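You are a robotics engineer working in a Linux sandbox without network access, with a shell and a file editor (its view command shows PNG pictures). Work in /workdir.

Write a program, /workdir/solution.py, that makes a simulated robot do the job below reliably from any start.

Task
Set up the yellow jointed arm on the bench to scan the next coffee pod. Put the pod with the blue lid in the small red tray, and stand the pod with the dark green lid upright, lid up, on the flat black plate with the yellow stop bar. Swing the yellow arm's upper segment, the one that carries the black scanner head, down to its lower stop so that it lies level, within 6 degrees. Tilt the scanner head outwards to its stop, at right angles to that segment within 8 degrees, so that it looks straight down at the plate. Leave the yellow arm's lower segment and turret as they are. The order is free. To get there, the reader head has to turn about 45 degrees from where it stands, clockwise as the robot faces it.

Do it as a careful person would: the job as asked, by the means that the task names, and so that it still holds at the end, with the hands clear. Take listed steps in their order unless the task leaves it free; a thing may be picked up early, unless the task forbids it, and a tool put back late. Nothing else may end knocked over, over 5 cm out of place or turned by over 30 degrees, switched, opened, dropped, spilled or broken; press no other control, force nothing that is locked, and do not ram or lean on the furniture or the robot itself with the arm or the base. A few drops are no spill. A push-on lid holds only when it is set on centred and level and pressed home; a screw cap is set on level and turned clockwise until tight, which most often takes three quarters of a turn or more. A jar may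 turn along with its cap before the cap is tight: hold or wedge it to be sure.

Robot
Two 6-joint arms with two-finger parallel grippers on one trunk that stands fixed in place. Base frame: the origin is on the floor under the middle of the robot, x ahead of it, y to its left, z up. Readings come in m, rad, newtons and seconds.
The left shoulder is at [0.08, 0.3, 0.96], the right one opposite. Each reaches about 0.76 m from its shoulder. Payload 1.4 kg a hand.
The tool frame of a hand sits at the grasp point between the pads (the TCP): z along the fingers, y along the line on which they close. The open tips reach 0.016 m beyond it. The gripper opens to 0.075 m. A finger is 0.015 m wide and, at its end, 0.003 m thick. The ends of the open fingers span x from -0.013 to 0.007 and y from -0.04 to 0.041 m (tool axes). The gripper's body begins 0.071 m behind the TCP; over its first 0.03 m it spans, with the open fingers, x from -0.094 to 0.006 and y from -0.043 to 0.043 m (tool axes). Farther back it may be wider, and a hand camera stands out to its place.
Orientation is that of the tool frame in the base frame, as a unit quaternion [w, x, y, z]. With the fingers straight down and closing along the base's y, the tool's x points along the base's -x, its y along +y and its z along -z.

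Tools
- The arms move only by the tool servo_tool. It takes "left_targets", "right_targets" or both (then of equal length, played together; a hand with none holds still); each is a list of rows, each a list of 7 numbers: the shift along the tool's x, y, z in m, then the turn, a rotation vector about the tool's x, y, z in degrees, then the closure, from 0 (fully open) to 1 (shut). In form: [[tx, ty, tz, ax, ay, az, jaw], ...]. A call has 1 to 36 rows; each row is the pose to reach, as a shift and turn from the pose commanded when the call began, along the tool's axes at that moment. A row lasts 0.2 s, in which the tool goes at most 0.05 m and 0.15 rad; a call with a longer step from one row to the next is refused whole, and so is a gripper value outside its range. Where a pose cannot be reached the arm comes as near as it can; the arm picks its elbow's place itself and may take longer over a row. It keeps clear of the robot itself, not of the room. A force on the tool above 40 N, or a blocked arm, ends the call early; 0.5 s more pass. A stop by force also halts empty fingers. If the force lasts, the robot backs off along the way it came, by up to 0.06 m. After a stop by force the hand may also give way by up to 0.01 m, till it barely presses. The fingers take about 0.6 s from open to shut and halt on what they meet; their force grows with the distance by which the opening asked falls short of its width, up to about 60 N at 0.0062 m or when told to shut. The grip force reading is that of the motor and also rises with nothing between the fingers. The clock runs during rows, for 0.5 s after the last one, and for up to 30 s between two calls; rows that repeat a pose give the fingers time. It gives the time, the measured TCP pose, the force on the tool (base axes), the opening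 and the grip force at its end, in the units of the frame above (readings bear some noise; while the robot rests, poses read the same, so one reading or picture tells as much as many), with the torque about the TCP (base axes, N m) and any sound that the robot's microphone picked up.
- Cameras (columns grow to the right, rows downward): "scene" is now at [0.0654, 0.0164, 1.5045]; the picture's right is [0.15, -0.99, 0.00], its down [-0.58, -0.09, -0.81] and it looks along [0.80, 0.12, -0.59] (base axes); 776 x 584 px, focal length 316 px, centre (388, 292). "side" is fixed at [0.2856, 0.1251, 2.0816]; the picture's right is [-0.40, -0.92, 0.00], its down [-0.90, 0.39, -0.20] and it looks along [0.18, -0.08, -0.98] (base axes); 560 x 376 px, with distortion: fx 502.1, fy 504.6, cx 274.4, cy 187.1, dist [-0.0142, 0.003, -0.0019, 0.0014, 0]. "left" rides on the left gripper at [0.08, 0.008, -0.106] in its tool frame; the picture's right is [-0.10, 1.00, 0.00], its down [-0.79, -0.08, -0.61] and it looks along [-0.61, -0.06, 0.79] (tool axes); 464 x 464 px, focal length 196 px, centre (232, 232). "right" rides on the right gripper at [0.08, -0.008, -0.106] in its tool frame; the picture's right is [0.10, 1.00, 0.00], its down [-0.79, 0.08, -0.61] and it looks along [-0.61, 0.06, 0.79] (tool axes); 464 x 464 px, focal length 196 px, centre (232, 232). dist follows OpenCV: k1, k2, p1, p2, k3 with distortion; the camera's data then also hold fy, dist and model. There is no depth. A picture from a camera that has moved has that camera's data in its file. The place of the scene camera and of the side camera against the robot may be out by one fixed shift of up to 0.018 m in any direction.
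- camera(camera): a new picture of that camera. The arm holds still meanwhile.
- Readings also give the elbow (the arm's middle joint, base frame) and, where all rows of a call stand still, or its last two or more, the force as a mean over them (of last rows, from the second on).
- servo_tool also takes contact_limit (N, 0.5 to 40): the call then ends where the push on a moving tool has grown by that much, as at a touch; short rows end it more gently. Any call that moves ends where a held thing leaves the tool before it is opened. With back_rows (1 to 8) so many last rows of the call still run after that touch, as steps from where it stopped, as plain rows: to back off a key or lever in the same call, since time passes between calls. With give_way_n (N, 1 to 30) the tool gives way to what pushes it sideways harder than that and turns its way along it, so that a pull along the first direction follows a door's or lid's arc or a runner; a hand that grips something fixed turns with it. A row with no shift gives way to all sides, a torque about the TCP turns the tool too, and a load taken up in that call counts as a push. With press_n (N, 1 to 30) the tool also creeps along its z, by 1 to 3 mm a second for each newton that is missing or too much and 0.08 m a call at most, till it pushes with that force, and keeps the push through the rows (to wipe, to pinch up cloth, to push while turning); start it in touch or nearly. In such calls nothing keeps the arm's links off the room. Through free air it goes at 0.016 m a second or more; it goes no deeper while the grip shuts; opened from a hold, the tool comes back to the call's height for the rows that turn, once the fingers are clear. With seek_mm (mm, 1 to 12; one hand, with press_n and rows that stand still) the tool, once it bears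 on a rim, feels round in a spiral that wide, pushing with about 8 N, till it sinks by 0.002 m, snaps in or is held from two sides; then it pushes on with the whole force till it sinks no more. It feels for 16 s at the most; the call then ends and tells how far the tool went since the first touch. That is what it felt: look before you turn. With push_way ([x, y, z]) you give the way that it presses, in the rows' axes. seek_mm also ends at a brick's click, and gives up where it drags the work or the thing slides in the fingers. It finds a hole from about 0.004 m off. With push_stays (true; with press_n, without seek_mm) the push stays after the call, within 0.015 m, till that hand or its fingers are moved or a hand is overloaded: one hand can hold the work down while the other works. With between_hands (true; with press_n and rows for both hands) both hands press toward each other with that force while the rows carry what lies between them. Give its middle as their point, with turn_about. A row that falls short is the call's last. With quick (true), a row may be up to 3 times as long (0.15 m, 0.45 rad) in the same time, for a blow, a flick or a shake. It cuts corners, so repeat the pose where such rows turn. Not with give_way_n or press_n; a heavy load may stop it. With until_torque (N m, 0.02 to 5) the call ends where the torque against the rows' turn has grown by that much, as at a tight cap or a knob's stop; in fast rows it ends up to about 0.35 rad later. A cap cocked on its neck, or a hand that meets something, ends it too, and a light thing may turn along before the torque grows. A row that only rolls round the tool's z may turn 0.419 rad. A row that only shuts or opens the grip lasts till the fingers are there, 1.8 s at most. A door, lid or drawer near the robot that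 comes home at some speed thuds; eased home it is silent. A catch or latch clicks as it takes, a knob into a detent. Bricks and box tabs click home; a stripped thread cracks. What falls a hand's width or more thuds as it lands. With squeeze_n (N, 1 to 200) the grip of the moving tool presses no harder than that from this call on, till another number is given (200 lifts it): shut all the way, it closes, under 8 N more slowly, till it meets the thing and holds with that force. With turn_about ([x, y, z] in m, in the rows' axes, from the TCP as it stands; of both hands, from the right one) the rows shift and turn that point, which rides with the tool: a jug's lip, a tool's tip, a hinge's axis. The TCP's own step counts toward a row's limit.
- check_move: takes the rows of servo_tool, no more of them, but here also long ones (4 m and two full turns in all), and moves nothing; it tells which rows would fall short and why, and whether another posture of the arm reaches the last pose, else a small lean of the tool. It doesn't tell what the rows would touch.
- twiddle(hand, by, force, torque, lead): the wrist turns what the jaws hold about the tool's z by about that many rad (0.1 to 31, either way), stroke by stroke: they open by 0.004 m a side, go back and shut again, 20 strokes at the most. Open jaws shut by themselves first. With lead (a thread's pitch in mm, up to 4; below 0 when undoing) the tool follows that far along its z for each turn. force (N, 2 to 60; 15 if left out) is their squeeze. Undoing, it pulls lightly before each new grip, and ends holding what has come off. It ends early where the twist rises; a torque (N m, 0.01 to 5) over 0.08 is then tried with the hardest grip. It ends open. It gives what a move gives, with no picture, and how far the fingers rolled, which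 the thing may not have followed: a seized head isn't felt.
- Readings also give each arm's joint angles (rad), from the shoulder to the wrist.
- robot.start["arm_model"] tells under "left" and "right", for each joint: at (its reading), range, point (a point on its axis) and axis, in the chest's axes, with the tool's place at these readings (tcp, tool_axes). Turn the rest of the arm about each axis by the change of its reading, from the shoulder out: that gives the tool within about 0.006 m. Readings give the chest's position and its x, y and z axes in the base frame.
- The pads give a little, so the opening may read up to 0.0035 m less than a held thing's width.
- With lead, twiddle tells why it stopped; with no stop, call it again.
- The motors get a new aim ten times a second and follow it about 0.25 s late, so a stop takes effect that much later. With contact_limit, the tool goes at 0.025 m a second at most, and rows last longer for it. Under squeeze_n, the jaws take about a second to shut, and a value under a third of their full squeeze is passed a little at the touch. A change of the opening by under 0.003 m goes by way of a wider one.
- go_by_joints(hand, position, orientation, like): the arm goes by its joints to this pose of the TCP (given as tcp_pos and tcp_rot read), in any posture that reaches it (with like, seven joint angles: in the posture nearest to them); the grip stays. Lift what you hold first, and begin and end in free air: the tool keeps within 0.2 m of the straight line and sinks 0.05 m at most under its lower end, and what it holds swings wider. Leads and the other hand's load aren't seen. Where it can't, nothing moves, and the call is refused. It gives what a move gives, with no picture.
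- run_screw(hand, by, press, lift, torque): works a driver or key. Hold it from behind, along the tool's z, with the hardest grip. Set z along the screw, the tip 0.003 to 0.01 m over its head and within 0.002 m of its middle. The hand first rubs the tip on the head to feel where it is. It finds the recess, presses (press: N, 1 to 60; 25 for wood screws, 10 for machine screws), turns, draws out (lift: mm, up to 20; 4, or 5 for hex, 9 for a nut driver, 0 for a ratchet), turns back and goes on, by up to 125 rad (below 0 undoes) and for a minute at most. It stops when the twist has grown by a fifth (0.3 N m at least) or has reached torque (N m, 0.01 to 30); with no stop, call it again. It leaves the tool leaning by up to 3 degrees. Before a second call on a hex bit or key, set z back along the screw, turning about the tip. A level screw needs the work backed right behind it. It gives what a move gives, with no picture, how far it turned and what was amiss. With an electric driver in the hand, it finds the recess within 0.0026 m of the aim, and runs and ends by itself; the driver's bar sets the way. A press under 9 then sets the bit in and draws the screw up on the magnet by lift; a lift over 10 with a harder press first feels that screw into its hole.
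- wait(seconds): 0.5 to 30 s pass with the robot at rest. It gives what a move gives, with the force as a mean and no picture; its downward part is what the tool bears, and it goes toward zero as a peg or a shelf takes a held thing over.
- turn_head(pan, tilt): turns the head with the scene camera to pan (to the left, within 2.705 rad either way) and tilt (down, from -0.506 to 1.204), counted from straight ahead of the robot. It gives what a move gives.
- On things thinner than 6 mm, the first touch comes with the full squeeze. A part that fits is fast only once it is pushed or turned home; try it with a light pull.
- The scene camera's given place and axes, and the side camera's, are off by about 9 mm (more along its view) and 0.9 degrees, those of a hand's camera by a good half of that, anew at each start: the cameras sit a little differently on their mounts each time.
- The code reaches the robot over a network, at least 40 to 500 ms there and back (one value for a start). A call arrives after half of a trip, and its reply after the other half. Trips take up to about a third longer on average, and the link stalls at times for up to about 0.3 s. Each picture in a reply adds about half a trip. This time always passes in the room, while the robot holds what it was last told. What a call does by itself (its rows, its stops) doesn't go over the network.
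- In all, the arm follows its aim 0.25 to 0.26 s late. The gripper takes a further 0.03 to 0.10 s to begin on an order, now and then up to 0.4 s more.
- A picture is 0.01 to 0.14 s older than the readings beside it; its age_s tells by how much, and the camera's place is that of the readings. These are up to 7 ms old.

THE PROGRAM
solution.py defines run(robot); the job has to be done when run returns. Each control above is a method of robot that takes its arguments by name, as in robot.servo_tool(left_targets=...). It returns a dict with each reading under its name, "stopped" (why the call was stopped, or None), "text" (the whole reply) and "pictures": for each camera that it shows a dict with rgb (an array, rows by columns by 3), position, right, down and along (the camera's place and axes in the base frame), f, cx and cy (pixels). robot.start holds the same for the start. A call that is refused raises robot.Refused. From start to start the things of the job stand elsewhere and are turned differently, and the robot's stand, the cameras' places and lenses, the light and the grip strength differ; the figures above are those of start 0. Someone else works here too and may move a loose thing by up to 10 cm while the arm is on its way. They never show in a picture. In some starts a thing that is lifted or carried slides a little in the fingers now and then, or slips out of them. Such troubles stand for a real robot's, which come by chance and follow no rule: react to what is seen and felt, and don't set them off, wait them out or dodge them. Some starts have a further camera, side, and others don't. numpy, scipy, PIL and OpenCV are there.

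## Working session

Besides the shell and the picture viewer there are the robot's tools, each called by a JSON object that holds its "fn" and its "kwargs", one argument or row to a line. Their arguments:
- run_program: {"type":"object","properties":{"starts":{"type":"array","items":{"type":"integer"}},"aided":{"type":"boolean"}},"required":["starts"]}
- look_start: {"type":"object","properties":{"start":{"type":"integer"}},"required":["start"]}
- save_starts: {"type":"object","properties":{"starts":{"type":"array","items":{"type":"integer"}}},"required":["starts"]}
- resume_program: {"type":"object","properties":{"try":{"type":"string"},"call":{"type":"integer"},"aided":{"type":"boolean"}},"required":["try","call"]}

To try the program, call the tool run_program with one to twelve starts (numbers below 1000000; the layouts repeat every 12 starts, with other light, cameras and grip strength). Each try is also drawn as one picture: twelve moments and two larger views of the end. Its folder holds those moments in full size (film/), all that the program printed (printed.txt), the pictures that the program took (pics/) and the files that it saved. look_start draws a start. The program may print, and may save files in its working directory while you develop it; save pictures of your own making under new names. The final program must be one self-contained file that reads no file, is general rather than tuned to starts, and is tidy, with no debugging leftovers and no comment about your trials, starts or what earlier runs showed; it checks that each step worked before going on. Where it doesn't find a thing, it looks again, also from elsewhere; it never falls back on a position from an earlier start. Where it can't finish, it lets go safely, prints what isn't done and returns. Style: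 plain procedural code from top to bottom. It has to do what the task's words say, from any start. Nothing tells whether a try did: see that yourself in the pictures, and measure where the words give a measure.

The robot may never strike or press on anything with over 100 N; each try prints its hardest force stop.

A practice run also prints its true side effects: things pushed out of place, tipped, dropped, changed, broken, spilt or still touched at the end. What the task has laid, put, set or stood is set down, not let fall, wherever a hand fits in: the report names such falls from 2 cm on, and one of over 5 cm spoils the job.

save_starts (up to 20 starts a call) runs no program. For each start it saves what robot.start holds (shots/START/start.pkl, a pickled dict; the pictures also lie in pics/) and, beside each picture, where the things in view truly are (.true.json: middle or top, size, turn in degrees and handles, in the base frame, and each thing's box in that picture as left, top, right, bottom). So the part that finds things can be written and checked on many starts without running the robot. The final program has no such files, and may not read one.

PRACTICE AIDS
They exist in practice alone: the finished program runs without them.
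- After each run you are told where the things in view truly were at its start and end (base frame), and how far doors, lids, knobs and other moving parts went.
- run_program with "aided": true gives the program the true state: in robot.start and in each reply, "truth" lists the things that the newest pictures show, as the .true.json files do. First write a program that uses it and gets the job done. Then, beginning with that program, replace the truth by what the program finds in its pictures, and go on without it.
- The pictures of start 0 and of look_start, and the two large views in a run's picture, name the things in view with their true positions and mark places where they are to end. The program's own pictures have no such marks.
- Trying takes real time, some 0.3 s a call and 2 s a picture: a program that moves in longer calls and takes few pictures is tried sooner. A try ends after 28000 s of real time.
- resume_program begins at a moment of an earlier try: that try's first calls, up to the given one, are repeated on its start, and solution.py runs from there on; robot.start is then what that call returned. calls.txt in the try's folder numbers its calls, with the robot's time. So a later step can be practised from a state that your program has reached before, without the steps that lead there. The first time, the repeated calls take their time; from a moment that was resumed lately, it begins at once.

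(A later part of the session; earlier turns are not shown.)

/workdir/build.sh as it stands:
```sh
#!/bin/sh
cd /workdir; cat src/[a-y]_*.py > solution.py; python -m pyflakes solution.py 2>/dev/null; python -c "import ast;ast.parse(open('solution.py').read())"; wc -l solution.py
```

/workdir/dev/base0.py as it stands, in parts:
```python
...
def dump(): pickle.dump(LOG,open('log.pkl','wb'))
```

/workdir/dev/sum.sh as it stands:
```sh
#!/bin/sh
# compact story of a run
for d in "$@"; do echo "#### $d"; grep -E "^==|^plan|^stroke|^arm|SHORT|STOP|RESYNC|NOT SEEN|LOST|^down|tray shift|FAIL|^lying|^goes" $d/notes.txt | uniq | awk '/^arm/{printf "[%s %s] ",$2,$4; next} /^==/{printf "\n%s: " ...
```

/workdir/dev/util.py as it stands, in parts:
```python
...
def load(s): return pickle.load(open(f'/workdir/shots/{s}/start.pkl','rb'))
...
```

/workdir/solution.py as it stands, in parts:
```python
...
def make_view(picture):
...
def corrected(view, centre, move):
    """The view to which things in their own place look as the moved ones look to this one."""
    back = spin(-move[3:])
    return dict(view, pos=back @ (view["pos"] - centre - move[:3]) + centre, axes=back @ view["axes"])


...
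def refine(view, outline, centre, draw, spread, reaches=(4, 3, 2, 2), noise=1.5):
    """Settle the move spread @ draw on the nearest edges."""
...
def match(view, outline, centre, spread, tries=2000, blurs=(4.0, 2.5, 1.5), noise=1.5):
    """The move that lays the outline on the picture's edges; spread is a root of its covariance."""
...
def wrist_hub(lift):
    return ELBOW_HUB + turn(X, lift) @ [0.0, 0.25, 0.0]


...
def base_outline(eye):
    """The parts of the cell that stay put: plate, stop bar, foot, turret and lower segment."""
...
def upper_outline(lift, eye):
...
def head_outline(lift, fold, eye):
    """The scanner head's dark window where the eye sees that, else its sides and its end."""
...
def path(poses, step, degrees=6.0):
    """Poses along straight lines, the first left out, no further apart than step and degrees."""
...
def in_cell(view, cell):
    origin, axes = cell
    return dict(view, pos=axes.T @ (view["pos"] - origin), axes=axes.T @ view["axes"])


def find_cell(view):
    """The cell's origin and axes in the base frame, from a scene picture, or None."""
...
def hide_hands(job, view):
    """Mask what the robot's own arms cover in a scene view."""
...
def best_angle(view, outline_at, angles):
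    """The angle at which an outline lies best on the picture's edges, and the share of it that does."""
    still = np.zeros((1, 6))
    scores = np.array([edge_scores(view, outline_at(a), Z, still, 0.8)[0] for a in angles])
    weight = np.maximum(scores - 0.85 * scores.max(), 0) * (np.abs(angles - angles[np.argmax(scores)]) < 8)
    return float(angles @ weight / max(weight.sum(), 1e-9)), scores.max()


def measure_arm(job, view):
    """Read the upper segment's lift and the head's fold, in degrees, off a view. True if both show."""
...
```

View /workdir/runs/017_start141/film.png

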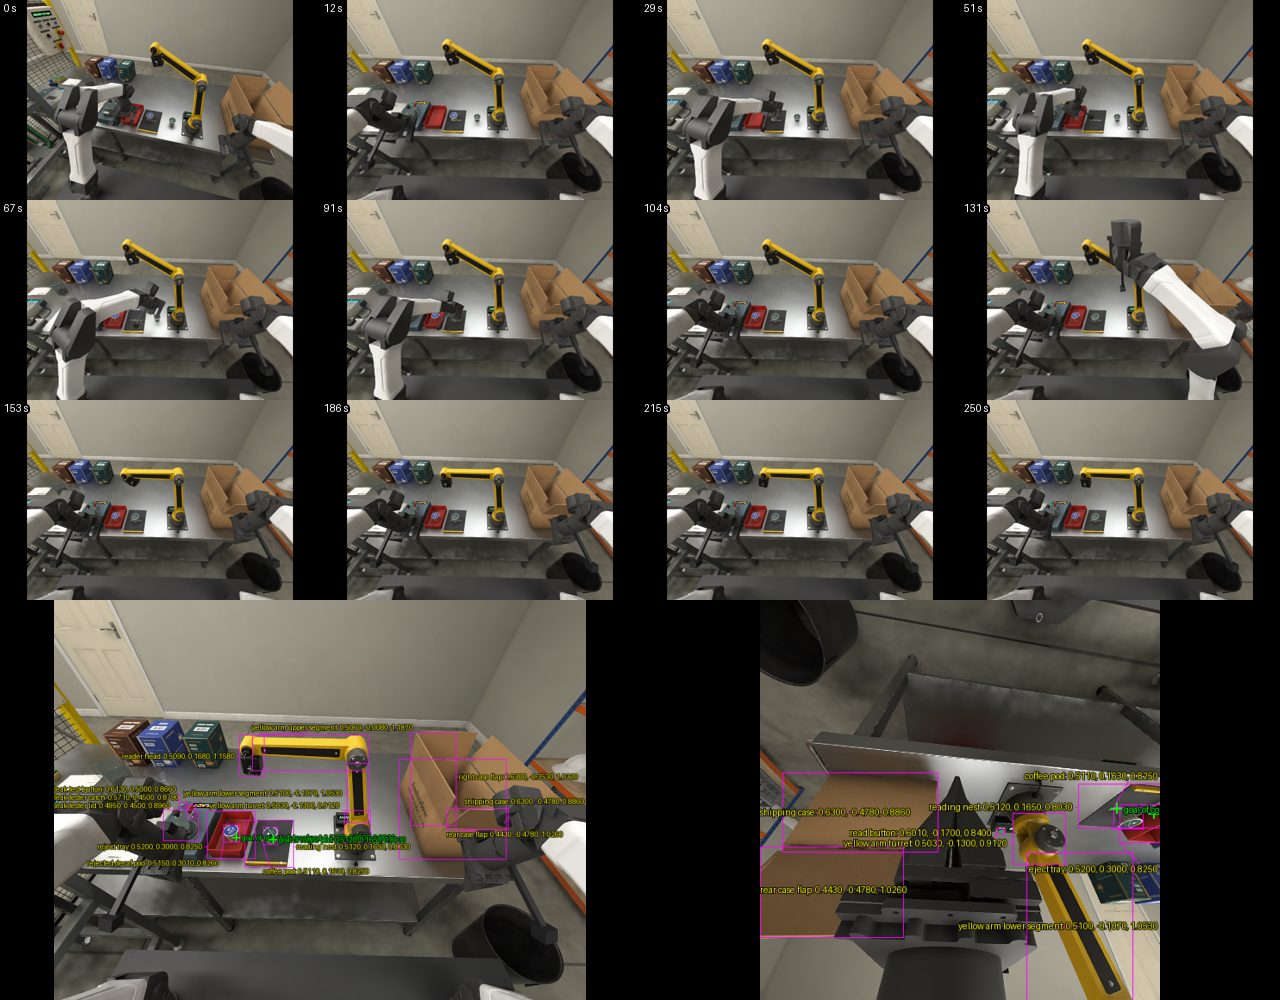

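```bash
cd /workdir && ./build.sh && grep -c note solution.py && sed -n 1,60p dev/z_res.py
```

```text
1317 solution.py
27


_begin = begin


def begin(robot):
    job = _begin(robot)
    job["last seen"] = {"blue": np.array([0.0, 0.43, 0.83]), "green": np.array([0.0, 0.295, 0.83])}
    return job


def lower_segment(job):
    raise SystemExit
```

{"fn": "run_program", "kwargs": {
  "starts": [141,134]
}}

```text
start 141: the program ran to its end; ended at 207 s after 192 calls; force stops 0; side effects: none; picture: runs/018_start141/film.png
truly, at the start (base frame, m): rejected decaf pod middle [0.52, 0.175, 0.825], turned -92.0 degrees; reject tray top [0.52, 0.3, 0.803], turned 90.0 degrees; coffee pod middle [0.516, 0.012, 0.822], turned 37.0 degrees; reading nest top [0.512, 0.165, 0.803], turned 90.0 degrees; yellow arm upper segment middle [0.506, -0.02, 1.224], turned to 30.0 degrees (shut 0.0, open 60.0); reader head middle [0.509, 0.124, 1.282], turned to 45.0 degrees (shut 0.0, open 45.0); reject tray middle [0.52, 0.3, 0.825], turned 90.0 degrees; leak tester lid middle [0.495, 0.45, 0.896], turned to -0.0 degrees (shut 0.0, open 105.0); leak tester catch middle [0.571, 0.45, 0.879], turned to 0.0 degrees (shut 0.0, open 90.0); yellow arm turret middle [0.503, -0.13, 0.912], turned to -0.0 degrees (shut 0.0, open -70.0); rear case flap middle [0.443, -0.478, 1.026], turned to 104.0 degrees (shut 0.0, open 150.0); leak test button middle [0.613, 0.5, 0.866], slid to -0.0 (shut 0.0, open 0.004); yellow arm lower segment middle [0.51, -0.108, 1.053], turned to -0.0 degrees (shut 0.0, open -20.0); right case flap middle [0.63, -0.353, 1.032], turned to 98.0 degrees (shut 0.0, open 150.0); shipping case middle [0.63, -0.478, 0.886], turned 90.0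 degrees; check scale middle [0.522, 0.655, 0.809], turned 90.0 degrees
truly, at the end (base frame, m): rejected decaf pod middle [0.518, 0.303, 0.826], turned -12.0 degrees; reject tray top [0.52, 0.3, 0.803], turned 90.0 degrees; coffee pod middle [0.511, 0.163, 0.825], turned 37.0 degrees; reading nest top [0.512, 0.165, 0.803], turned 90.0 degrees; yellow arm upper segment middle [0.506, -0.008, 1.186], turned to 0.7 degrees (shut 0.0, open 60.0); reader head middle [0.509, 0.17, 1.157], turned to -6.2 degrees (shut 0.0, open 45.0); rear case flap middle [0.443, -0.478, 1.026], turned to 104.0 degrees (shut 0.0, open 150.0); leak tester lid middle [0.495, 0.45, 0.896], turned to -0.0 degrees (shut 0.0, open 105.0); reject tray middle [0.52, 0.3, 0.825], turned 90.0 degrees; yellow arm turret middle [0.503, -0.13, 0.912], turned to -0.0 degrees (shut 0.0, open -70.0); yellow arm lower segment middle [0.51, -0.107, 1.053], turned to 0.4 degrees (shut 0.0, open -20.0); leak tester catch middle [0.571, 0.45, 0.879], turned to 0.0 degrees (shut 0.0, open 90.0); right case flap middle [0.63, -0.353, 1.032], turned to 98.0 degrees (shut 0.0, open 150.0); read button middle [0.601, -0.17, 0.84], slid to -0.0 (shut 0.0, open 0.004); leak test button middle [0.613, 0.5, 0.866], slid to -0.0 (shut 0.0, open 0.004); shipping case middle [0.63, -0.478, 0.886], turned 90.0 degrees
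truly, parts that move: yellow arm upper segment turns from 0 (shut) to 60 (open) degrees: 30 at the start, -0 to 30 on the way, 0.7 at the end; reader head turns from 0 (shut) to 45 (open) degrees: 45 at the start, -6.2 to 45 on the way, -6.2 at the end; leak tester lid turns from 0 (shut) to 105 (open) degrees: -0 at the start, -0 to -0 on the way, -0 at the end; leak tester catch turns from 0 (shut) to 90 (open) degrees: 0 at the start, 0 to 0 on the way, 0 at the end; yellow arm turret turns from 0 (shut) to -70 (open) degrees: -0 at the start, -0.1 to -0 on the way, -0 at the end; rear case flap turns from 0 (shut) to 150 (open) degrees: 104 at the start, 104 to 104 on the way, 104 at the end; leak test button slides from 0 (shut) to 4 (open) mm: -0 at the start, -0 to -0 on the way, -0 at the end; yellow arm lower segment turns from 0 (shut) to -20 (open) degrees: -0 at the start, -0 to 0.4 on the way, 0.4 at the end
Done.

start 134: the program ran to its end; ended at 230 s after 174 calls; force stops 0; side effects: none; picture: runs/018_start134/film.png
truly, at the start (base frame, m): rejected decaf pod middle [0.585, 0.094, 0.825], turned 37.0 degrees; reject tray top [0.57, 0.2, 0.803], turned 90.0 degrees; coffee pod middle [0.635, -0.102, 0.822], turned 97.0 degrees; reading nest top [0.562, 0.065, 0.803], turned 90.0 degrees; yellow arm upper segment middle [0.556, -0.12, 1.224], turned to 30.0 degrees (shut 0.0, open 60.0); reader head middle [0.559, 0.024, 1.282], turned to 45.0 degrees (shut 0.0, open 45.0); leak tester lid middle [0.545, 0.35, 0.896], turned to -0.0 degrees (shut 0.0, open 105.0); yellow arm turret middle [0.553, -0.23, 0.912], turned to 0.0 degrees (shut 0.0, open -70.0); reject tray middle [0.57, 0.2, 0.825], turned 90.0 degrees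; leak tester catch middle [0.621, 0.35, 0.879], turned to 0.0 degrees (shut 0.0, open 90.0); yellow arm lower segment middle [0.56, -0.208, 1.053], turned to -0.0 degrees (shut 0.0, open -20.0); leak test button middle [0.663, 0.4, 0.866], slid to -0.0 (shut 0.0, open 0.004); check scale middle [0.572, 0.555, 0.809], turned 90.0 degrees; rear case flap middle [0.493, -0.578, 1.026], turned to 104.0 degrees (shut 0.0, open 150.0); right case flap middle [0.68, -0.453, 1.032], turned to 98.0 degrees (shut 0.0, open 150.0); shipping case middle [0.68, -0.578, 0.886], turned 90.0 degrees
truly, at the end (base frame, m): rejected decaf pod middle [0.54, 0.195, 0.826], turned 49.0 degrees; reject tray top [0.566, 0.2, 0.803], turned 89.0 degrees; coffee pod middle [0.562, 0.064, 0.825], turned 107.0 degrees; reading nest top [0.562, 0.065, 0.803], turned 90.0 degrees; yellow arm upper segment middle [0.556, -0.108, 1.187], turned to 1.1 degrees (shut 0.0, open 60.0); reader head middle [0.559, 0.066, 1.158], turned to 2.8 degrees (shut 0.0, open 45.0); leak tester lid middle [0.545, 0.35, 0.896], turned to -0.0 degrees (shut 0.0, open 105.0); yellow arm turret middle [0.553, -0.23, 0.912], turned to 0.0 degrees (shut 0.0, open -70.0); yellow arm lower segment middle [0.56, -0.207, 1.053], turned to 0.4 degrees (shut 0.0, open -20.0); rear case flap middle [0.493, -0.578, 1.026], turned to 104.0 degrees (shut 0.0, open 150.0); reject tray middle [0.566, 0.2, 0.825], turned 89.0 degrees; leak tester catch middle [0.621, 0.35, 0.879], turned to 0.0 degrees (shut 0.0, open 90.0); leak test button middle [0.663, 0.4, 0.866], slid to -0.0 (shut 0.0, open 0.004); check scale middle [0.572, 0.555, 0.809], turned 90.0 degrees; right case flap middle [0.68, -0.453, 1.032], turned to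 98.0 degrees (shut 0.0, open 150.0)
truly, parts that move: yellow arm upper segment turns from 0 (shut) to 60 (open) degrees: 30 at the start, -0 to 30 on the way, 1.1 at the end; reader head turns from 0 (shut) to 45 (open) degrees: 45 at the start, 2.8 to 45 on the way, 2.8 at the end; leak tester lid turns from 0 (shut) to 105 (open) degrees: -0 at the start, -0 to -0 on the way, -0 at the end; yellow arm turret turns from 0 (shut) to -70 (open) degrees: 0 at the start, -0.2 to 0 on the way, 0 at the end; leak tester catch turns from 0 (shut) to 90 (open) degrees: 0 at the start, 0 to 0 on the way, 0 at the end; yellow arm lower segment turns from 0 (shut) to -20 (open) degrees: -0 at the start, -0 to 0.4 on the way, 0.4 at the end; leak test button slides from 0 (shut) to 4 (open) mm: -0 at the start, -0 to -0 on the way, -0 at the end; rear case flap turns from 0 (shut) to 150 (open) degrees: 104 at the start, 104 to 104 on the way, 104 at the end
Done.
```

```bash
cd /workdir && cp solution_final1.py solution.py && sh dev/sum.sh runs/018_start141 runs/018_start134; for s in 141 134; do echo "#### $s"; awk '/^== . . head/{p=1} p' runs/018_start$s/notes.txt | grep -v -E "^play|^lid|^tint|^tray" | cut -c1-170; done
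```

```text
#### runs/018_start141
[30.6 46.7] 
blue: left 35  -10 70 17 17 True | tray [-0 1 0] | down [1 -0 1] | [30.6 46.4] 
green: left 35  -30 -30 17 17 True | down [0 -0 1] | [30.6 46.4] 
segment: stroke ('right', (10, 90, 0.12)) 0.0121 | stroke ('right', (10, 90, 0.12)) 0.0134 | [0.1 45.7] 
head: stroke ('right', (20, 116)) 0.033 | [0.6 3.4] 
head: stroke ('right', (20, 112)) 0.0275 | [0.7 -4.3] goes {'blue': 1, 'green': 1, 'segment': 1, 'head': 2} | 
#### runs/018_start134
[29.9 44.2] 
blue: left 35  -60 60 13 14 True | left 35  -50 0 8 6 True | tray red 56.25 58 | down [2 -0 2] | [29.9 44.3] 
green: right 40  0 30 17 17 True | right 45  0 0 17 17 True | down [1 -0 1] | [29.9 44.1] 
segment: stroke ('right', (10, 90, 0.12)) 0.0157 | [-0.5 43.7] 
head: stroke ('right', (20, 116)) 0.033 | [0.5 1.7] goes {'blue': 1, 'green': 1, 'segment': 1, 'head': 1} | 
#### 141
== . . head
stroke ('right', (20, 116)) 0.033
go right [-84.3, 173.0, 1130.8] tries 0 lack 0.0 ends [65.0, 48.0]
hand right 76 82 [-4.3, 2.9, -2.1] [0.0, -2.7, 1.0] sd [0.6, 2.3, 1.2]
settle 1 [2.0, -1.0, 1.5] lead [0.6, 2.0, 0.8]
settle 0 [-1.4, -2.1, 1.6] lead [0.0, 0.0, 0.0]
push 11.6 72.5167 off [0.4, 0.0, 1.4] lead [1.1, 3.0, -3.0] 0.6261 0.5751
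push 14.4809 72.5167 off [1.1, -0.8, -0.9] lead [-1.3, 9.0, -10.0] 1.8267 1.4126
push 18.2712 72.5167 off [1.2, -1.4, -1.6] lead [-3.4, 15.5, -15.2] 3.451 1.6917
push 20.1663 72.5167 off [1.6, -1.0, -1.0] lead [-5.8, 23.3, -22.4] 5.6426 2.209
push 27.926 72.5167 off [3.1, -1.7, -1.6] lead [-9.1, 28.5, -24.3] 7.2882 1.7085
push 41.5969 72.5167 off [3.3, -2.8, -3.4] lead [-12.3, 30.5, -20.4] 7.1473 1.0376
push 55.9382 72.5167 off [3.2, -1.4, -7.7] lead [-15.6, 29.9, -12.3] 6.2818 1.6389
push 70.545 72.5167 off [3.3, -0.2, -9.5] lead [-19.0, 28.1, -2.7] 5.8593 1.7703
go right [-233.2, -220.5, 990.0] tries 0 lack 0.0 ends [24.0, 65.0]
scene 124 127 [9.7, -17.8, 13.0]
arm 0.6 0.79 3.4 0.8
== . . head
stroke ('right', (20, 112)) 0.0275
go right [-85.5, 215.0, 1104.4] tries 0 lack 0.0 ends [66.0, 46.0]
hand right 64 77 [-0.9, 3.0, 1.4] [1.3, 0.0, -0.1] sd [1.3, 2.3, 1.4]
settle 1 [1.1, 0.4, -1.0] lead [0.4, 3.3, 0.7]
settle 0 [-1.7, -1.8, 0.2] lead [0.0, 0.0, 0.0]
push 10.6333 20.6591 off [0.1, -0.1, 4.7] lead [1.7, 3.9, -4.8] 0.7172 0.7646
push 11.6 20.6591 off [0.6, -0.2, 4.1] lead [-2.1, 10.4, -8.9] 2.2153 1.7363
push 12.5667 20.6591 off [0.3, -0.4, 4.3] lead [-5.7, 16.1, -13.2] 3.6849 1.5462
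push 12.5667 20.6591 off [-0.1, 0.1, 4.3] lead [-9.1, 21.7, -17.5] 5.059 1.3955
push 13.5333 20.6591 off [-0.2, -0.1, 3.9] lead [-12.4, 26.6, -21.4] 6.3984 1.3439
push 14.4709 20.6591 off [0.0, 0.2, 3.5] lead [-15.1, 30.7, -24.9] 7.5982 1.2001
push 19.6578 20.6591 off [1.1, 0.5, 0.8] lead [-16.4, 30.7, -25.7] 7.5964 0.0118
go right [-233.2, -220.5, 990.0] tries 0 lack 0.0 ends [39.0, 65.0]
scene 126 127 [9.2, -17.3, 12.6]
arm 0.7 0.79 -4.3 0.77
goes {'blue': 1, 'green': 1, 'segment': 1, 'head': 2}
#### 134
== . . head
stroke ('right', (20, 116)) 0.033
go right [-84.3, 173.9, 1126.8] tries 0 lack 0.0 ends [102.0, 38.0]
hand right 79 83 [-3.2, 1.2, 3.3] [0.9, 0.4, 1.3] sd [0.6, 2.3, 1.2]
settle 1 [1.1, 0.5, -3.7] lead [0.1, 3.0, -0.1]
settle 1 [-0.2, 0.3, 0.6] lead [-0.6, 2.2, 1.5]
push 9.6667 69.7866 off [-2.4, 0.0, 5.2] lead [2.1, 4.8, -4.3] 0.9222 0.7587
push 11.6 69.7866 off [0.8, 0.3, -1.1] lead [0.1, 11.4, -10.3] 2.3412 1.543
push 15.5095 69.7866 off [1.3, -1.5, -1.0] lead [-2.3, 18.0, -16.3] 3.7855 1.4741
push 17.4856 69.7866 off [1.4, -1.2, -1.3] lead [-4.7, 25.9, -23.0] 5.7181 1.953
push 22.4259 69.7866 off [2.0, -0.9, -1.3] lead [-7.1, 32.0, -27.1] 7.4975 1.8012
push 36.5245 69.7866 off [2.9, -2.0, -3.5] lead [-9.9, 32.4, -22.6] 7.4701 0.7636
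push 52.0782 69.7866 off [3.2, -2.0, -6.6] lead [-13.1, 31.7, -15.1] 6.7389 1.5996
push 63.1819 69.7866 off [2.7, -0.7, -9.8] lead [-16.0, 33.3, -5.6] 6.6602 1.9522
push 67.8996 69.7866 off [2.1, -0.5, -7.8] lead [-18.3, 34.6, 2.0] 7.1134 1.6244
go right [-295.3, -117.1, 990.0] tries 0 lack 0.0 ends [22.0, 96.0]
scene 126 127 [-12.3, -13.9, 23.0]
arm 0.5 0.82 1.7 0.78
goes {'blue': 1, 'green': 1, 'segment': 1, 'head': 1}
```

```bash
cd /workdir && python - <<'EOF'
import cv2, numpy as np, json
ims=[]
for d,names in (("017_start141",["169","205","238","271"]),):
    for n in names:
        im=cv2.imread(f"runs/{d}/pics/{n}_scene.png")
        ims.append(cv2.resize(im[160:290,250:380],None,fx=2.5,fy=2.5,interpolation=cv2.INTER_CUBIC))
top=np.hstack(ims)
ims=[]
for n in ["126_right","173_right","209_right","243_left"]:
    im=cv2.imread(f"runs/017_start141/pics/{n}.png"); ims.append(cv2.resize(im,(325,325)))
cv2.imwrite("/tmp/h141.png",np.vstack([top,np.hstack(ims)]))
EOF
```

```text
(no output)
```

View /tmp/h141.png

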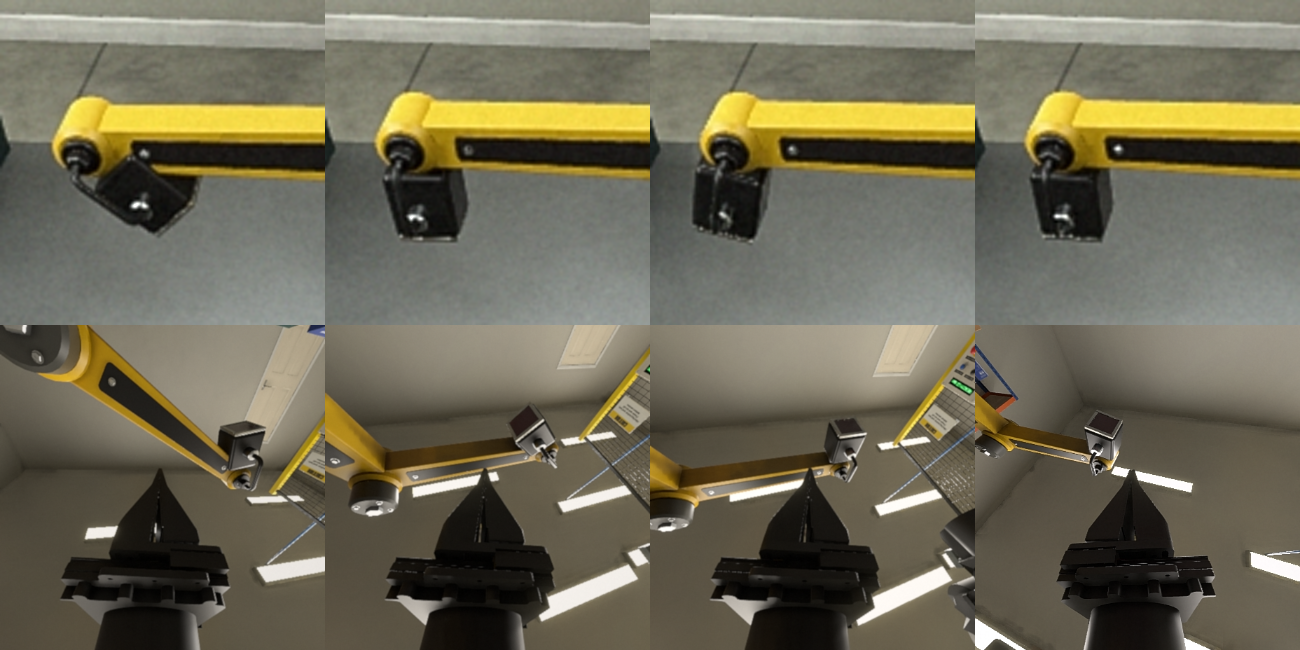

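```bash
cd /workdir && cat > dev/z_watch.py <<'EOF'


import pickle
DATA = []
_play, _push, _tilt = play, push, tilt_head
MODE = {"push": False, "head": False}


def snap(job, hand):
    a, b = job["robot"].camera(camera="scene"), job["robot"].camera(camera=hand)
    DATA.append({"hand": hand, "scene": a["pictures"]["scene"], "own": b["pictures"][hand], "truth": a.get("truth"),
                 "job": pickle.loads(pickle.dumps({k: ({q: w for q, w in v.items() if q not in ("pictures", "truth")} if k == "reading" else v) for k, v in job.items() if k != "robot"}))})
    pickle.dump(DATA, open("watch.pkl", "wb"))


def play(job, hand, poses, **options):
    out = _play(job, hand, poses, **options)
    if MODE["push"] and MODE["head"]:
        snap(job, hand)
    return out


def push(job, hand, stroke, stop_within=0.0):
    MODE["push"] = True
    _push(job, hand, stroke, stop_within)
    MODE["push"] = False


def tilt_head(job):
    MODE["head"] = True
    out = _tilt(job)
    MODE["head"] = False
    return out
EOF
./build.sh && cat dev/z_watch.py >> solution.py; for s in 132 134 136 137 139 141 143; do echo -n "$s: "; ls runs/017_start$s/pics | grep -E "png" | sed 's/.png//' | tail -8 | tr '\n' ' '; echo; grep camera runs/017_start$s/calls.txt | tail -8 | cut -d' ' -f1 | tr '\n' ' '; echo; done
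```

```text
1317 solution.py
132: 087_left 101_left 116_scene 121_right 126_right 167_scene 171_right 205_scene 
72 84 97 101 105 142 146 177 
134: 131_right 170_scene 174_right 202_scene 206_right 229_scene 233_left 262_scene 
108 143 147 172 176 197 201 228 
136: 085_left 100_left 115_scene 120_right 125_right 166_scene 170_right 206_scene 
72 84 97 101 105 142 146 179 
137: 070_right 075_right 092_right 121_scene 126_right 165_scene 169_right 203_scene 
58 63 77 102 106 141 145 176 
139: 063_right 068_right 083_right 098_scene 103_right 144_scene 149_right 180_scene 
53 58 70 83 87 124 128 157 
141: 126_right 169_scene 173_right 205_scene 209_right 238_scene 243_left 271_scene 
107 146 150 179 183 210 214 241 
143: 154_right 182_scene 186_right 214_scene 218_right 247_scene 251_right 274_scene 
130 155 159 184 188 215 219 240 
```

{"fn": "resume_program", "kwargs": {
  "try": "017_start141",
  "call": 146,
  "aided": true
}}

```text
start 141: the program ran to its end; ended at 276 s after 150 calls; force stops 0; side effects: none; picture: runs/019_start141/film.png
truly, at the start (base frame, m): rejected decaf pod middle [0.52, 0.175, 0.825], turned -92.0 degrees; reject tray top [0.52, 0.3, 0.803], turned 90.0 degrees; coffee pod middle [0.516, 0.012, 0.822], turned 37.0 degrees; reading nest top [0.512, 0.165, 0.803], turned 90.0 degrees; yellow arm upper segment middle [0.506, -0.02, 1.224], turned to 30.0 degrees (shut 0.0, open 60.0); reader head middle [0.509, 0.124, 1.282], turned to 45.0 degrees (shut 0.0, open 45.0); reject tray middle [0.52, 0.3, 0.825], turned 90.0 degrees; leak tester lid middle [0.495, 0.45, 0.896], turned to -0.0 degrees (shut 0.0, open 105.0); leak tester catch middle [0.571, 0.45, 0.879], turned to 0.0 degrees (shut 0.0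, open 90.0); yellow arm turret middle [0.503, -0.13, 0.912], turned to -0.0 degrees (shut 0.0, open -70.0); rear case flap middle [0.443, -0.478, 1.026], turned to 104.0 degrees (shut 0.0, open 150.0); leak test button middle [0.613, 0.5, 0.866], slid to -0.0 (shut 0.0, open 0.004); yellow arm lower segment middle [0.51, -0.108, 1.053], turned to -0.0 degrees (shut 0.0, open -20.0); right case flap middle [0.63, -0.353, 1.032], turned to 98.0 degrees (shut 0.0, open 150.0); shipping case middle [0.63, -0.478, 0.886], turned 90.0 degrees; check scale middle [0.522, 0.655, 0.809], turned 90.0 degrees
truly, at the end (base frame, m): rejected decaf pod middle [0.515, 0.301, 0.826], turned -14.0 degrees; reject tray top [0.52, 0.3, 0.803], turned 90.0 degrees; coffee pod middle [0.511, 0.163, 0.825], turned 37.0 degrees; reading nest top [0.512, 0.165, 0.803], turned 90.0 degrees; yellow arm upper segment middle [0.507, -0.007, 1.186], turned to 0.7 degrees (shut 0.0, open 60.0); reader head middle [0.512, 0.169, 1.156], turned to -1.7 degrees (shut 0.0, open 45.0); rear case flap middle [0.443, -0.478, 1.026], turned to 104.0 degrees (shut 0.0, open 150.0); leak tester lid middle [0.495, 0.45, 0.896], turned to -0.0 degrees (shut 0.0, open 105.0); reject tray middle [0.52, 0.3, 0.825], turned 90.0 degrees; yellow arm turret middle [0.503, -0.13, 0.912], turned to -0.6 degrees (shut 0.0, open -70.0); yellow arm lower segment middle [0.51, -0.107, 1.053], turned to 0.5 degrees (shut 0.0, open -20.0); leak tester catch middle [0.571, 0.45, 0.879], turned to 0.0 degrees (shut 0.0, open 90.0); right case flap middle [0.63, -0.353, 1.032], turned to 98.0 degrees (shut 0.0, open 150.0); read button middle [0.601, -0.17, 0.84], slid to -0.0 (shut 0.0, open 0.004); shipping case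 middle [0.63, -0.478, 0.886], turned 90.0 degrees; leak test button middle [0.613, 0.5, 0.866], slid to -0.0 (shut 0.0, open 0.004)
truly, parts that move: yellow arm upper segment turns from 0 (shut) to 60 (open) degrees: 30 at the start, -0 to 30 on the way, 0.7 at the end; reader head turns from 0 (shut) to 45 (open) degrees: 45 at the start, -1.7 to 45 on the way, -1.7 at the end; leak tester lid turns from 0 (shut) to 105 (open) degrees: -0 at the start, -0 to -0 on the way, -0 at the end; leak tester catch turns from 0 (shut) to 90 (open) degrees: 0 at the start, 0 to 0 on the way, 0 at the end; yellow arm turret turns from 0 (shut) to -70 (open) degrees: -0 at the start, -1 to -0 on the way, -0.6 at the end; rear case flap turns from 0 (shut) to 150 (open) degrees: 104 at the start, 104 to 104 on the way, 104 at the end; leak test button slides from 0 (shut) to 4 (open) mm: -0 at the start, -0 to -0 on the way, -0 at the end; yellow arm lower segment turns from 0 (shut) to -20 (open) degrees: -0 at the start, -0 to 0.5 on the way, 0.5 at the end
Done.
```

```bash
cd /workdir && cat > dev/w1.py <<'EOF'
import pickle, sys, numpy as np, cv2
D=pickle.load(open(sys.argv[1]+"/watch.pkl","rb"))
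print(len(D)); print([t for t in D[-1]["truth"] if "head" in str(t)][:1] if isinstance(D[-1]["truth"],list) else D[-1]["truth"])
sel=D[-8:] 
top=np.hstack([cv2.resize(np.ascontiguousarray(d["scene"]["rgb"][150:310,240:400,::-1]),(320,320),interpolation=cv2.INTER_CUBIC) for d in sel[::2]])
bot=np.hstack([cv2.resize(np.ascontiguousarray(d["own"]["rgb"][...,::-1]),(320,320)) for d in sel[::2]])
cv2.imwrite("/tmp/w.png",np.vstack([top,bot]))
EOF
python dev/w1.py runs/019_start141
```

```text
18
[{'name': 'reader head', 'centre': [0.512, 0.168, 1.156], 'handles': [[0.513, 0.169, 1.136]], 'moves': 'turns', 'axis': [-1.0, 0.01, 0.0], 'pivot': [0.513, 0.167, 1.186], 'now': -1.3, 'shut_open': [0.0, 45.0]}]
```

View /tmp/w.png

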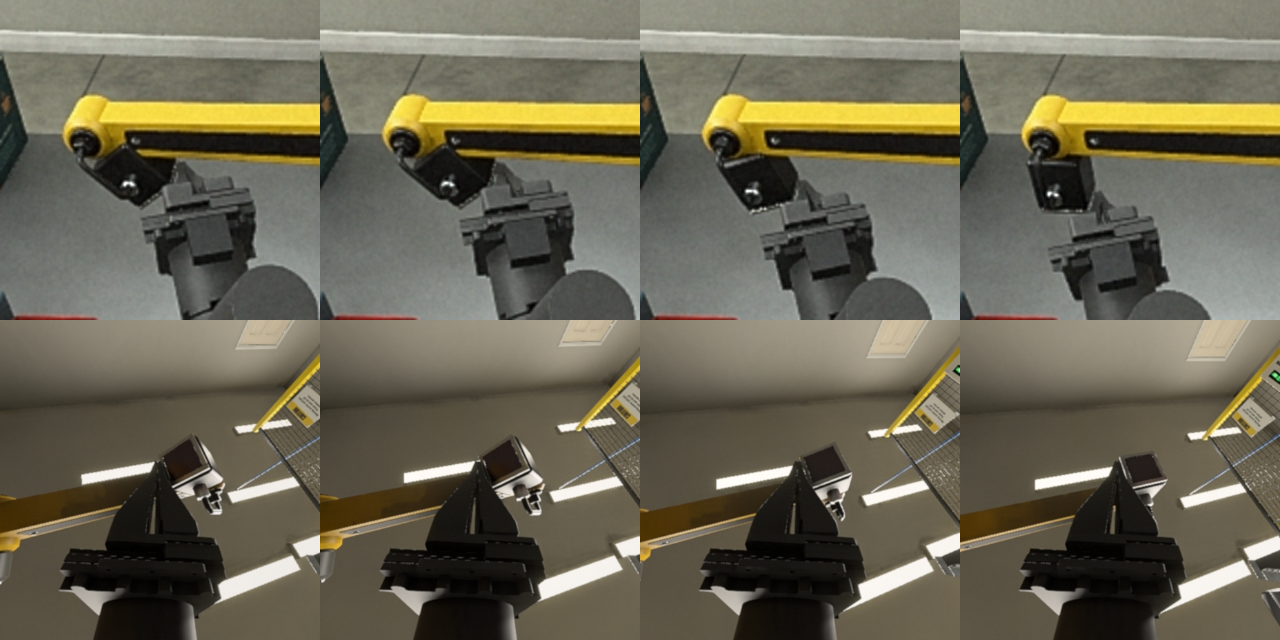

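```bash
cd /workdir && ./build.sh >/dev/null; cat > dev/w2.py <<'EOF'
import pickle, sys, glob, json, numpy as np, cv2
sys.path.insert(0,'/workdir')
import solution as S
from solution import *
S.note=lambda *a:None
def load(p):
    j=json.load(open(p[:-4]+".json")); j["rgb"]=cv2.imread(p)[...,::-1]; return j
END={132:(1.0,-.6),133:(1.4,-.2),134:(0,-.5),135:(1.5,0),136:(.4,-2.1),137:(1.7,-1.8),138:(2.2,.9),139:(.3,-.5),140:(1.3,0),141:(.9,-2.2),142:(.9,-.2),143:(2.0,-3.4)}
def tie(view):
    fit = match(view, base_outline(view["pos"]), view["pos"], np.diag([0.012] * 3 + [0.015] * 3), 1500, noise=1.0)
    return corrected(view, view["pos"], fit["move"])
cases=[]
runs=[(f"runs/017_start{s}",t) for s,t in END.items()]+[("runs/018_start141",(.7,-6.2)),("runs/018_start134",(1.1,2.8))]
for d,t in runs:
    ps=sorted(glob.glob(d+"/pics/*_scene.png"))
    cell=find_cell(make_view(load(ps[1])))
    for p,tr in ((ps[2],(30,45)),(ps[-1],t)):
        v=tie(in_cell(make_view(load(p)),cell)); v["slopes"]={}
        cases.append((p,v,tr))
    if d.endswith("017_start141") or d.endswith("017_start134") or d.endswith("017_start143"):
        for p in ps[-4:-1]:
            v=tie(in_cell(make_view(load(p)),cell)); job={"lift":0,"fold":0}; measure_arm(job,v); print(p,job)
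pickle.dump(cases,open("/tmp/cases.pkl","wb"))
for p,v,tr in cases:
    job={}; measure_arm(job,v); print(p[5:],tr,round(job["lift"]-tr[0],1),round(job["fold"]-tr[1],1))
EOF
time python dev/w2.py
```

```text
runs/017_start134/pics/170_scene.png {'lift': -0.46464297555618406, 'fold': 44.958644115624935}
runs/017_start134/pics/202_scene.png {'lift': -0.43248723251216925, 'fold': 17.55787547025345}
runs/017_start134/pics/229_scene.png {'lift': -0.503883763670396, 'fold': -7.344498374332739}
runs/017_start141/pics/169_scene.png {'lift': 0.06720151428193338, 'fold': 46.86406606909079}
runs/017_start141/pics/205_scene.png {'lift': 0.7931699027799965, 'fold': 4.25880846697425}
runs/017_start141/pics/238_scene.png {'lift': 0.8370270857533423, 'fold': -12.627547193074054}
runs/017_start143/pics/182_scene.png {'lift': 4.401191752409609, 'fold': 32.788655319639005}
runs/017_start143/pics/214_scene.png {'lift': 0.6194429599141444, 'fold': 28.699246529958238}
runs/017_start143/pics/247_scene.png {'lift': 2.51843652318865, 'fold': 6.61811063027619}
017_start132/pics/008_scene.png (30, 45) 0.3 1.5
017_start132/pics/205_scene.png (1.0, -0.6) -0.3 1.8
017_start133/pics/008_scene.png (30, 45) 0.4 -1.0
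017_start133/pics/211_scene.png (1.4, -0.2) 0.3 0.4
017_start134/pics/008_scene.png (30, 45) -0.1 0.2
017_start134/pics/262_scene.png (0, -0.5) -0.5 0.0
017_start135/pics/008_scene.png (30, 45) -0.1 0.4
017_start135/pics/200_scene.png (1.5, 0) -0.6 -0.1
017_start136/pics/008_scene.png (30, 45) -0.2 0.2
017_start136/pics/206_scene.png (0.4, -2.1) -0.4 0.6
017_start137/pics/008_scene.png (30, 45) 0.2 -0.5
017_start137/pics/203_scene.png (1.7, -1.8) -0.1 -0.1
017_start138/pics/008_scene.png (30, 45) 0.5 0.3
017_start138/pics/211_scene.png (2.2, 0.9) 0.2 1.6
017_start139/pics/008_scene.png (30, 45) 1.0 -1.1
017_start139/pics/180_scene.png (0.3, -0.5) 1.2 0.9
017_start140/pics/008_scene.png (30, 45) 0.0 -0.3
017_start140/pics/203_scene.png (1.3, 0) -0.0 -0.4
017_start141/pics/008_scene.png (30, 45) 0.6 2.6
017_start141/pics/271_scene.png (0.9, -2.2) -0.1 2.9
017_start142/pics/008_scene.png (30, 45) 0.3 0.2
017_start142/pics/212_scene.png (0.9, -0.2) -0.2 0.7
017_start143/pics/008_scene.png (30, 45) 0.8 1.2
017_start143/pics/274_scene.png (2.0, -3.4) 0.6 2.4
018_start141/pics/008_scene.png (30, 45) 0.6 2.7
018_start141/pics/219_scene.png (0.7, -6.2) -0.0 2.9
018_start134/pics/008_scene.png (30, 45) -0.1 0.2
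018_start134/pics/203_scene.png (1.1, 2.8) -0.6 -0.1
real	0m34.308s
user	0m31.787s
sys	0m2.477s
```

```bash
cd /workdir && cat > dev/w3.py <<'EOF'
import pickle, sys, glob, json, numpy as np, cv2
sys.path.insert(0,'/workdir')
import solution as S
from solution import *
S.note=lambda *a:None
cases=pickle.load(open("/tmp/cases.pkl","rb"))
for d in sys.argv[1:]:
    for k,w in enumerate(pickle.load(open(d+"/watch.pkl","rb"))):
        job=dict(w["job"]); T={t["name"]:t for t in w["truth"]}
        if "reader head" not in T: print("no head"); continue
        view=in_cell(make_view(w["scene"]),job["cell"]); hide_hands(job,view)
        fit = match(view, base_outline(view["pos"]), view["pos"], np.diag([0.012] * 3 + [0.015] * 3), 1500, noise=1.0)
        cases.append((d+" %d hits %d/%d"%(k,fit["hits"].sum(),fit["seen"].sum()),corrected(view,view["pos"],fit["move"]),(T["yellow arm upper segment"]["now"],T["reader head"]["now"])))
E=[]
for p,v,tr in cases:
    lift,sure=best_angle(v, lambda a: upper_outline(a, v["pos"]), np.arange(-6, 66, 0.5))
    f0,s0=best_angle(v, lambda a: head_outline(lift, a, v["pos"]), np.arange(-40, 56, 1.0))
    row=[f0-tr[1]]
    for mode in range(2):
        out=upper_outline(lift,v["pos"]) if mode==0 else upper_outline(lift,v["pos"])[-10:]
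        fit=refine(v,out,wrist_hub(lift),np.zeros(2),0.004*np.eye(6)[:,1:3],(2,2,1.5),0.5)
        v2=corrected(v,wrist_hub(lift),fit["move"])
        f,s=best_angle(v2, lambda a: head_outline(lift, a, v2["pos"]), np.arange(-40, 56, 1.0))
        row.append(f-tr[1])
    E.append(row+[tr[1]])
    print(p[5:],tr,np.round(row,1),round(s,2),np.round(fit["move"][1:3]*1000,1),fit["hits"].sum())
E=np.array(E)
for m in (E[:,-1]>30,E[:,-1]<12): print(E[m].mean(0).round(2),E[m].std(0).round(2))
EOF
python dev/w3.py runs/019_start141
```

```text
017_start132/pics/008_scene.png (30, 45) [ 0.5 -0.  -0.1] 0.64 [-1.2 -1.3] 10
017_start132/pics/205_scene.png (1.0, -0.6) [ 0.8  0.3 -0.3] 0.78 [-1.2  0.6] 10
017_start133/pics/008_scene.png (30, 45) [-2.  -0.2  0.1] 0.59 [1.8 0.4] 10
017_start133/pics/211_scene.png (1.4, -0.2) [-0.6  0.5  0.2] 0.77 [ 0.8 -0.9] 9
017_start134/pics/008_scene.png (30, 45) [-0.8 -0.9 -0.8] 0.74 [-0.1 -0.4] 10
017_start134/pics/262_scene.png (0, -0.5) [-1.  -0.7 -0.6] 0.82 [0.4 0.4] 10
017_start135/pics/008_scene.png (30, 45) [-0.6 -0.8 -0.9] 0.74 [-0.4 -0.5] 10
017_start135/pics/200_scene.png (1.5, 0) [-1.1 -0.9 -0.8] 0.84 [0.3 0.6] 10
017_start136/pics/008_scene.png (30, 45) [-0.8 -0.5 -0.3] 0.63 [0.5 0.2] 10
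017_start136/pics/206_scene.png (0.4, -2.1) [-0.4  0.6  0.6] 0.81 [1.  0.4] 10
017_start137/pics/008_scene.png (30, 45) [-1.5 -1.2 -0.8] 0.76 [ 0.7 -0.2] 10
017_start137/pics/203_scene.png (1.7, -1.8) [-1.1 -0.4 -0.4] 0.84 [ 0.7 -0.4] 10
017_start138/pics/008_scene.png (30, 45) [-0.7 -0.3  0.1] 0.62 [ 1.  -0.3] 10
017_start138/pics/211_scene.png (2.2, 0.9) [0.6 1.1 0.5] 0.82 [-0.  -0.5] 10
017_start139/pics/008_scene.png (30, 45) [-2.1 -0.4  0.9] 0.78 [3.5 0.2] 10
017_start139/pics/180_scene.png (0.3, -0.5) [-0.1  1.1  2. ] 0.85 [ 2.5 -1.5] 10
017_start140/pics/008_scene.png (30, 45) [-1.3 -0.7 -0.6] 0.73 [0.8 0.1] 10
017_start140/pics/203_scene.png (1.3, 0) [-1.4 -0.5 -0.7] 0.83 [ 0.8 -0.4] 10
017_start141/pics/008_scene.png (30, 45) [ 1.6 -0.1 -0.1] 0.62 [-2.2 -2.3] 10
017_start141/pics/271_scene.png (0.9, -2.2) [ 1.9 -0.2 -0.8] 0.77 [-2.8 -0.2] 10
017_start142/pics/008_scene.png (30, 45) [-0.8 -0.3  0.1] 0.64 [ 1. -0.] 10
017_start142/pics/212_scene.png (0.9, -0.2) [-0.3  0.7  0.6] 0.84 [0.9 0. ] 10
017_start143/pics/008_scene.png (30, 45) [0.2 0.1 0.2] 0.58 [-0.  -1.1] 10
017_start143/pics/274_scene.png (2.0, -3.4) [1.4 1.2 0.6] 0.75 [-0.8 -0.6] 9
018_start141/pics/008_scene.png (30, 45) [ 1.7 -0.1 -0.2] 0.62 [-2.3 -2.2] 10
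018_start141/pics/219_scene.png (0.7, -6.2) [ 1.9  0.1 -0.4] 0.79 [-2.5 -0.4] 9
018_start134/pics/008_scene.png (30, 45) [-0.8 -0.9 -0.8] 0.74 [-0.1 -0.4] 10
018_start134/pics/203_scene.png (1.1, 2.8) [-1.1 -1.  -0.9] 0.79 [0.2 0.6] 10
019_start141 0 hits 92/96 (0.1, 44.8) [ 0.3 -0.5 -3.3] 0.42 [-4.   0.3] 9
019_start141 1 hits 88/95 (0.1, 44.7) [ 0.1  0.1 -2. ] 0.42 [-4.4  0.4] 10
019_start141 2 hits 90/94 (0.1, 44.5) [ 0.7  0.5 -2.8] 0.41 [-4.4  0. ] 9
019_start141 3 hits 86/93 (0.2, 42.1) [-0.3  0.4 -3.7] 0.39 [-5.5 -0.4] 9
019_start141 4 hits 87/102 (0.2, 41.9) [ 0.3 -0.4 -3. ] 0.47 [-5.8 -1. ] 9
019_start141 5 hits 88/102 (2.0, 41.1) [ 1.4 -0.6 -3.2] 0.47 [-6.9 -1.9] 10
019_start141 6 hits 87/101 (2.8, 41.0) [ 2.5  1.1 -1.4] 0.5 [-7.  -2.1] 10
019_start141 7 hits 88/101 (2.9, 40.9) [ 2.8  2.2 -0.9] 0.53 [-6.6 -2.3] 10
019_start141 8 hits 84/100 (3.1, 40.8) [ 3.3  1.5 -2.2] 0.51 [-7.4 -2.1] 9
019_start141 9 hits 89/104 (0.0, 40.6) [ 1.8  1.4 -1.7] 0.38 [-5.2 -1. ] 9
019_start141 10 hits 90/103 (0.0, 40.5) [ 0.4  0.6 -2. ] 0.4 [-5.3 -1.5] 9
019_start141 11 hits 91/103 (0.1, 40.4) [-0.8 -0.2 -2.2] 0.39 [-5.5 -1.6] 9
019_start141 12 hits 91/106 (0.1, 39.8) [-0.7 -0.5 -2.2] 0.39 [-5.3 -1.3] 10
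019_start141 13 hits 91/103 (0.1, 32.2) [ 2.9  2.3 -1.1] 0.45 [-5.9 -1.7] 10
019_start141 14 hits 87/98 (0.2, 19.9) [ 4.1  4.  -0.9] 0.66 [-6.2 -2. ] 9
019_start141 15 hits 85/95 (0.2, 9.0) [6.3 5.8 0.3] 0.7 [-6.1 -2. ] 9
019_start141 16 hits 85/93 (0.2, 0.1) [ 7.   6.6 -0. ] 0.75 [-6.5 -2. ] 9
019_start141 17 hits 87/92 (0.6, -1.3) [ 6.3  5.5 -0.3] 0.73 [-5.8 -1.5] 10
[ 0.27  0.06 -1.24 43.05] [1.47 0.87 1.22 2.86]
[ 1.13  1.16 -0.03 -0.36] [2.7  2.32 0.74 3.  ]
```

```bash
cd /workdir && awk '/^== . . head/{p=1} p' runs/019_start141/notes.txt | grep -v -E "^play|^lid|^tint|^tray|^scene" | cut -c1-150 | head -32; python - <<'EOF'
import pickle, numpy as np, cv2
D=pickle.load(open("/workdir/runs/019_start141/watch.pkl","rb"))
sel=[D[k] for k in (0,2,4,6,8)]
top=np.hstack([cv2.resize(np.ascontiguousarray(d["scene"]["rgb"][180:280,265:365,::-1]),(280,280),interpolation=cv2.INTER_CUBIC) for d in sel])
bot=np.hstack([cv2.resize(np.ascontiguousarray((255*(d["own"]["rgb"][130:330,150:350,::-1]/255)**.6).astype(np.uint8)),(280,280)) for d in sel])
sel=[D[k] for k in (9,11,12,13,14)]
t2=np.hstack([cv2.resize(np.ascontiguousarray(d["scene"]["rgb"][180:280,265:365,::-1]),(280,280),interpolation=cv2.INTER_CUBIC) for d in sel])
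cv2.imwrite("/tmp/w.png",np.vstack([top,bot,t2]))
EOF
```

```text
== . . head
stroke ('right', (30, 116)) 0.0275
go right [-140.0, 170.0, 980.0] tries 0 lack 0.0 ends [67.0, 70.0]
fingers 62 [5.5, -3.2, 3.2]
hand right 190 204 [10.4, -10.5, 3.7] [2.1, 0.2, 1.8] sd [0.8, 1.1, 0.9]
stroke ('right', (30, 116)) 0.0302
go right [-77.8, 158.9, 1130.7] tries 0 lack 0.0 ends [82.0, 37.0]
hand right 73 78 [-1.6, -2.3, 3.8] [-0.1, -0.9, -0.3] sd [0.8, 2.5, 1.4]
settle 1 [1.3, 1.5, -0.9] lead [-0.8, 1.7, 0.8]
settle 1 [1.0, -0.1, -1.4] lead [-1.9, 3.3, 3.2]
push 10.6333 72.5811 off [-0.1, 0.5, 3.9] lead [-2.7, 5.0, 0.7] 0.6002 0.3244
push 15.4308 72.5811 off [-0.3, -1.2, -0.3] lead [-3.4, 10.3, -5.3] 1.7759 1.7317
push 18.2771 72.5811 off [1.2, -0.8, -0.3] lead [-5.5, 16.8, -12.7] 3.7314 1.9743
push 35.836 72.5811 off [-0.6, -0.5, -0.7] lead [-4.8, 13.7, -8.7] 2.91 1.0977
push 57.908 72.5811 off [-2.3, -2.2, -6.7] lead [-2.3, 6.8, 1.3] 1.0833 2.7076
push 66.6602 72.5811 off [2.8, 0.3, -2.4] lead [-5.2, 9.5, 3.5] 1.7319 0.7966
push 68.6339 72.5811 off [2.9, 0.3, 0.5] lead [-8.1, 13.2, 2.8] 2.5268 1.0379
push 69.6207 72.5811 off [2.6, -0.1, 0.5] lead [-10.8, 16.4, 2.1] 3.3806 0.9567
push 72.5811 72.5811 off [1.0, -0.3, 0.4] lead [-11.8, 16.7, 1.7] 3.517 0.2442
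go right [-234.9, -220.3, 990.0] tries 0 lack 0.0 ends [14.0, 67.0]
arm 4.1 0.76 41.3 0.37
== . . segment
stroke ('right', (30, 90, 0.15)) 0.0253
go right [-62.1, 154.9, 1244.6] tries 6 lack 0.0 ends [67.0, 36.0]
hand right 60 80 [4.0, 4.8, 0.2] [-1.7, 1.2, -1.5] sd [2.1, 0.9, 0.8]
settle 0 [0.7, -1.9, 1.0] lead [0.0, 0.0, 0.0]
push 16.0 49.0836 off [2.3, -0.4, 0.1] lead [-3.0, 2.1, 1.9] 0.8085 0.8986
push 23.8027 49.0836 off [1.0, 0.3, -0.6] lead [-4.7, 2.7, -2.1] 0.4447 0.6998
push 24.7369 49.0836 off [-1.0, -0.4, -0.0] lead [-5.1, 5.0, -13.1] 2.8766 2.5104
push 25.6712 49.0836 off [-1.6, -0.2, -0.2] lead [-4.9, 7.0, -24.0] 4.5707 1.7043
push 26.6062 49.0836 off [-1.7, 0.1, 0.6] lead [-4.7, 8.6, -35.6] 5.9782 1.4361
push 27.5412 49.0836 off [-1.7, 0.4, 0.8] lead [-4.5, 9.8, -47.4] 7.5775 1.6214
```

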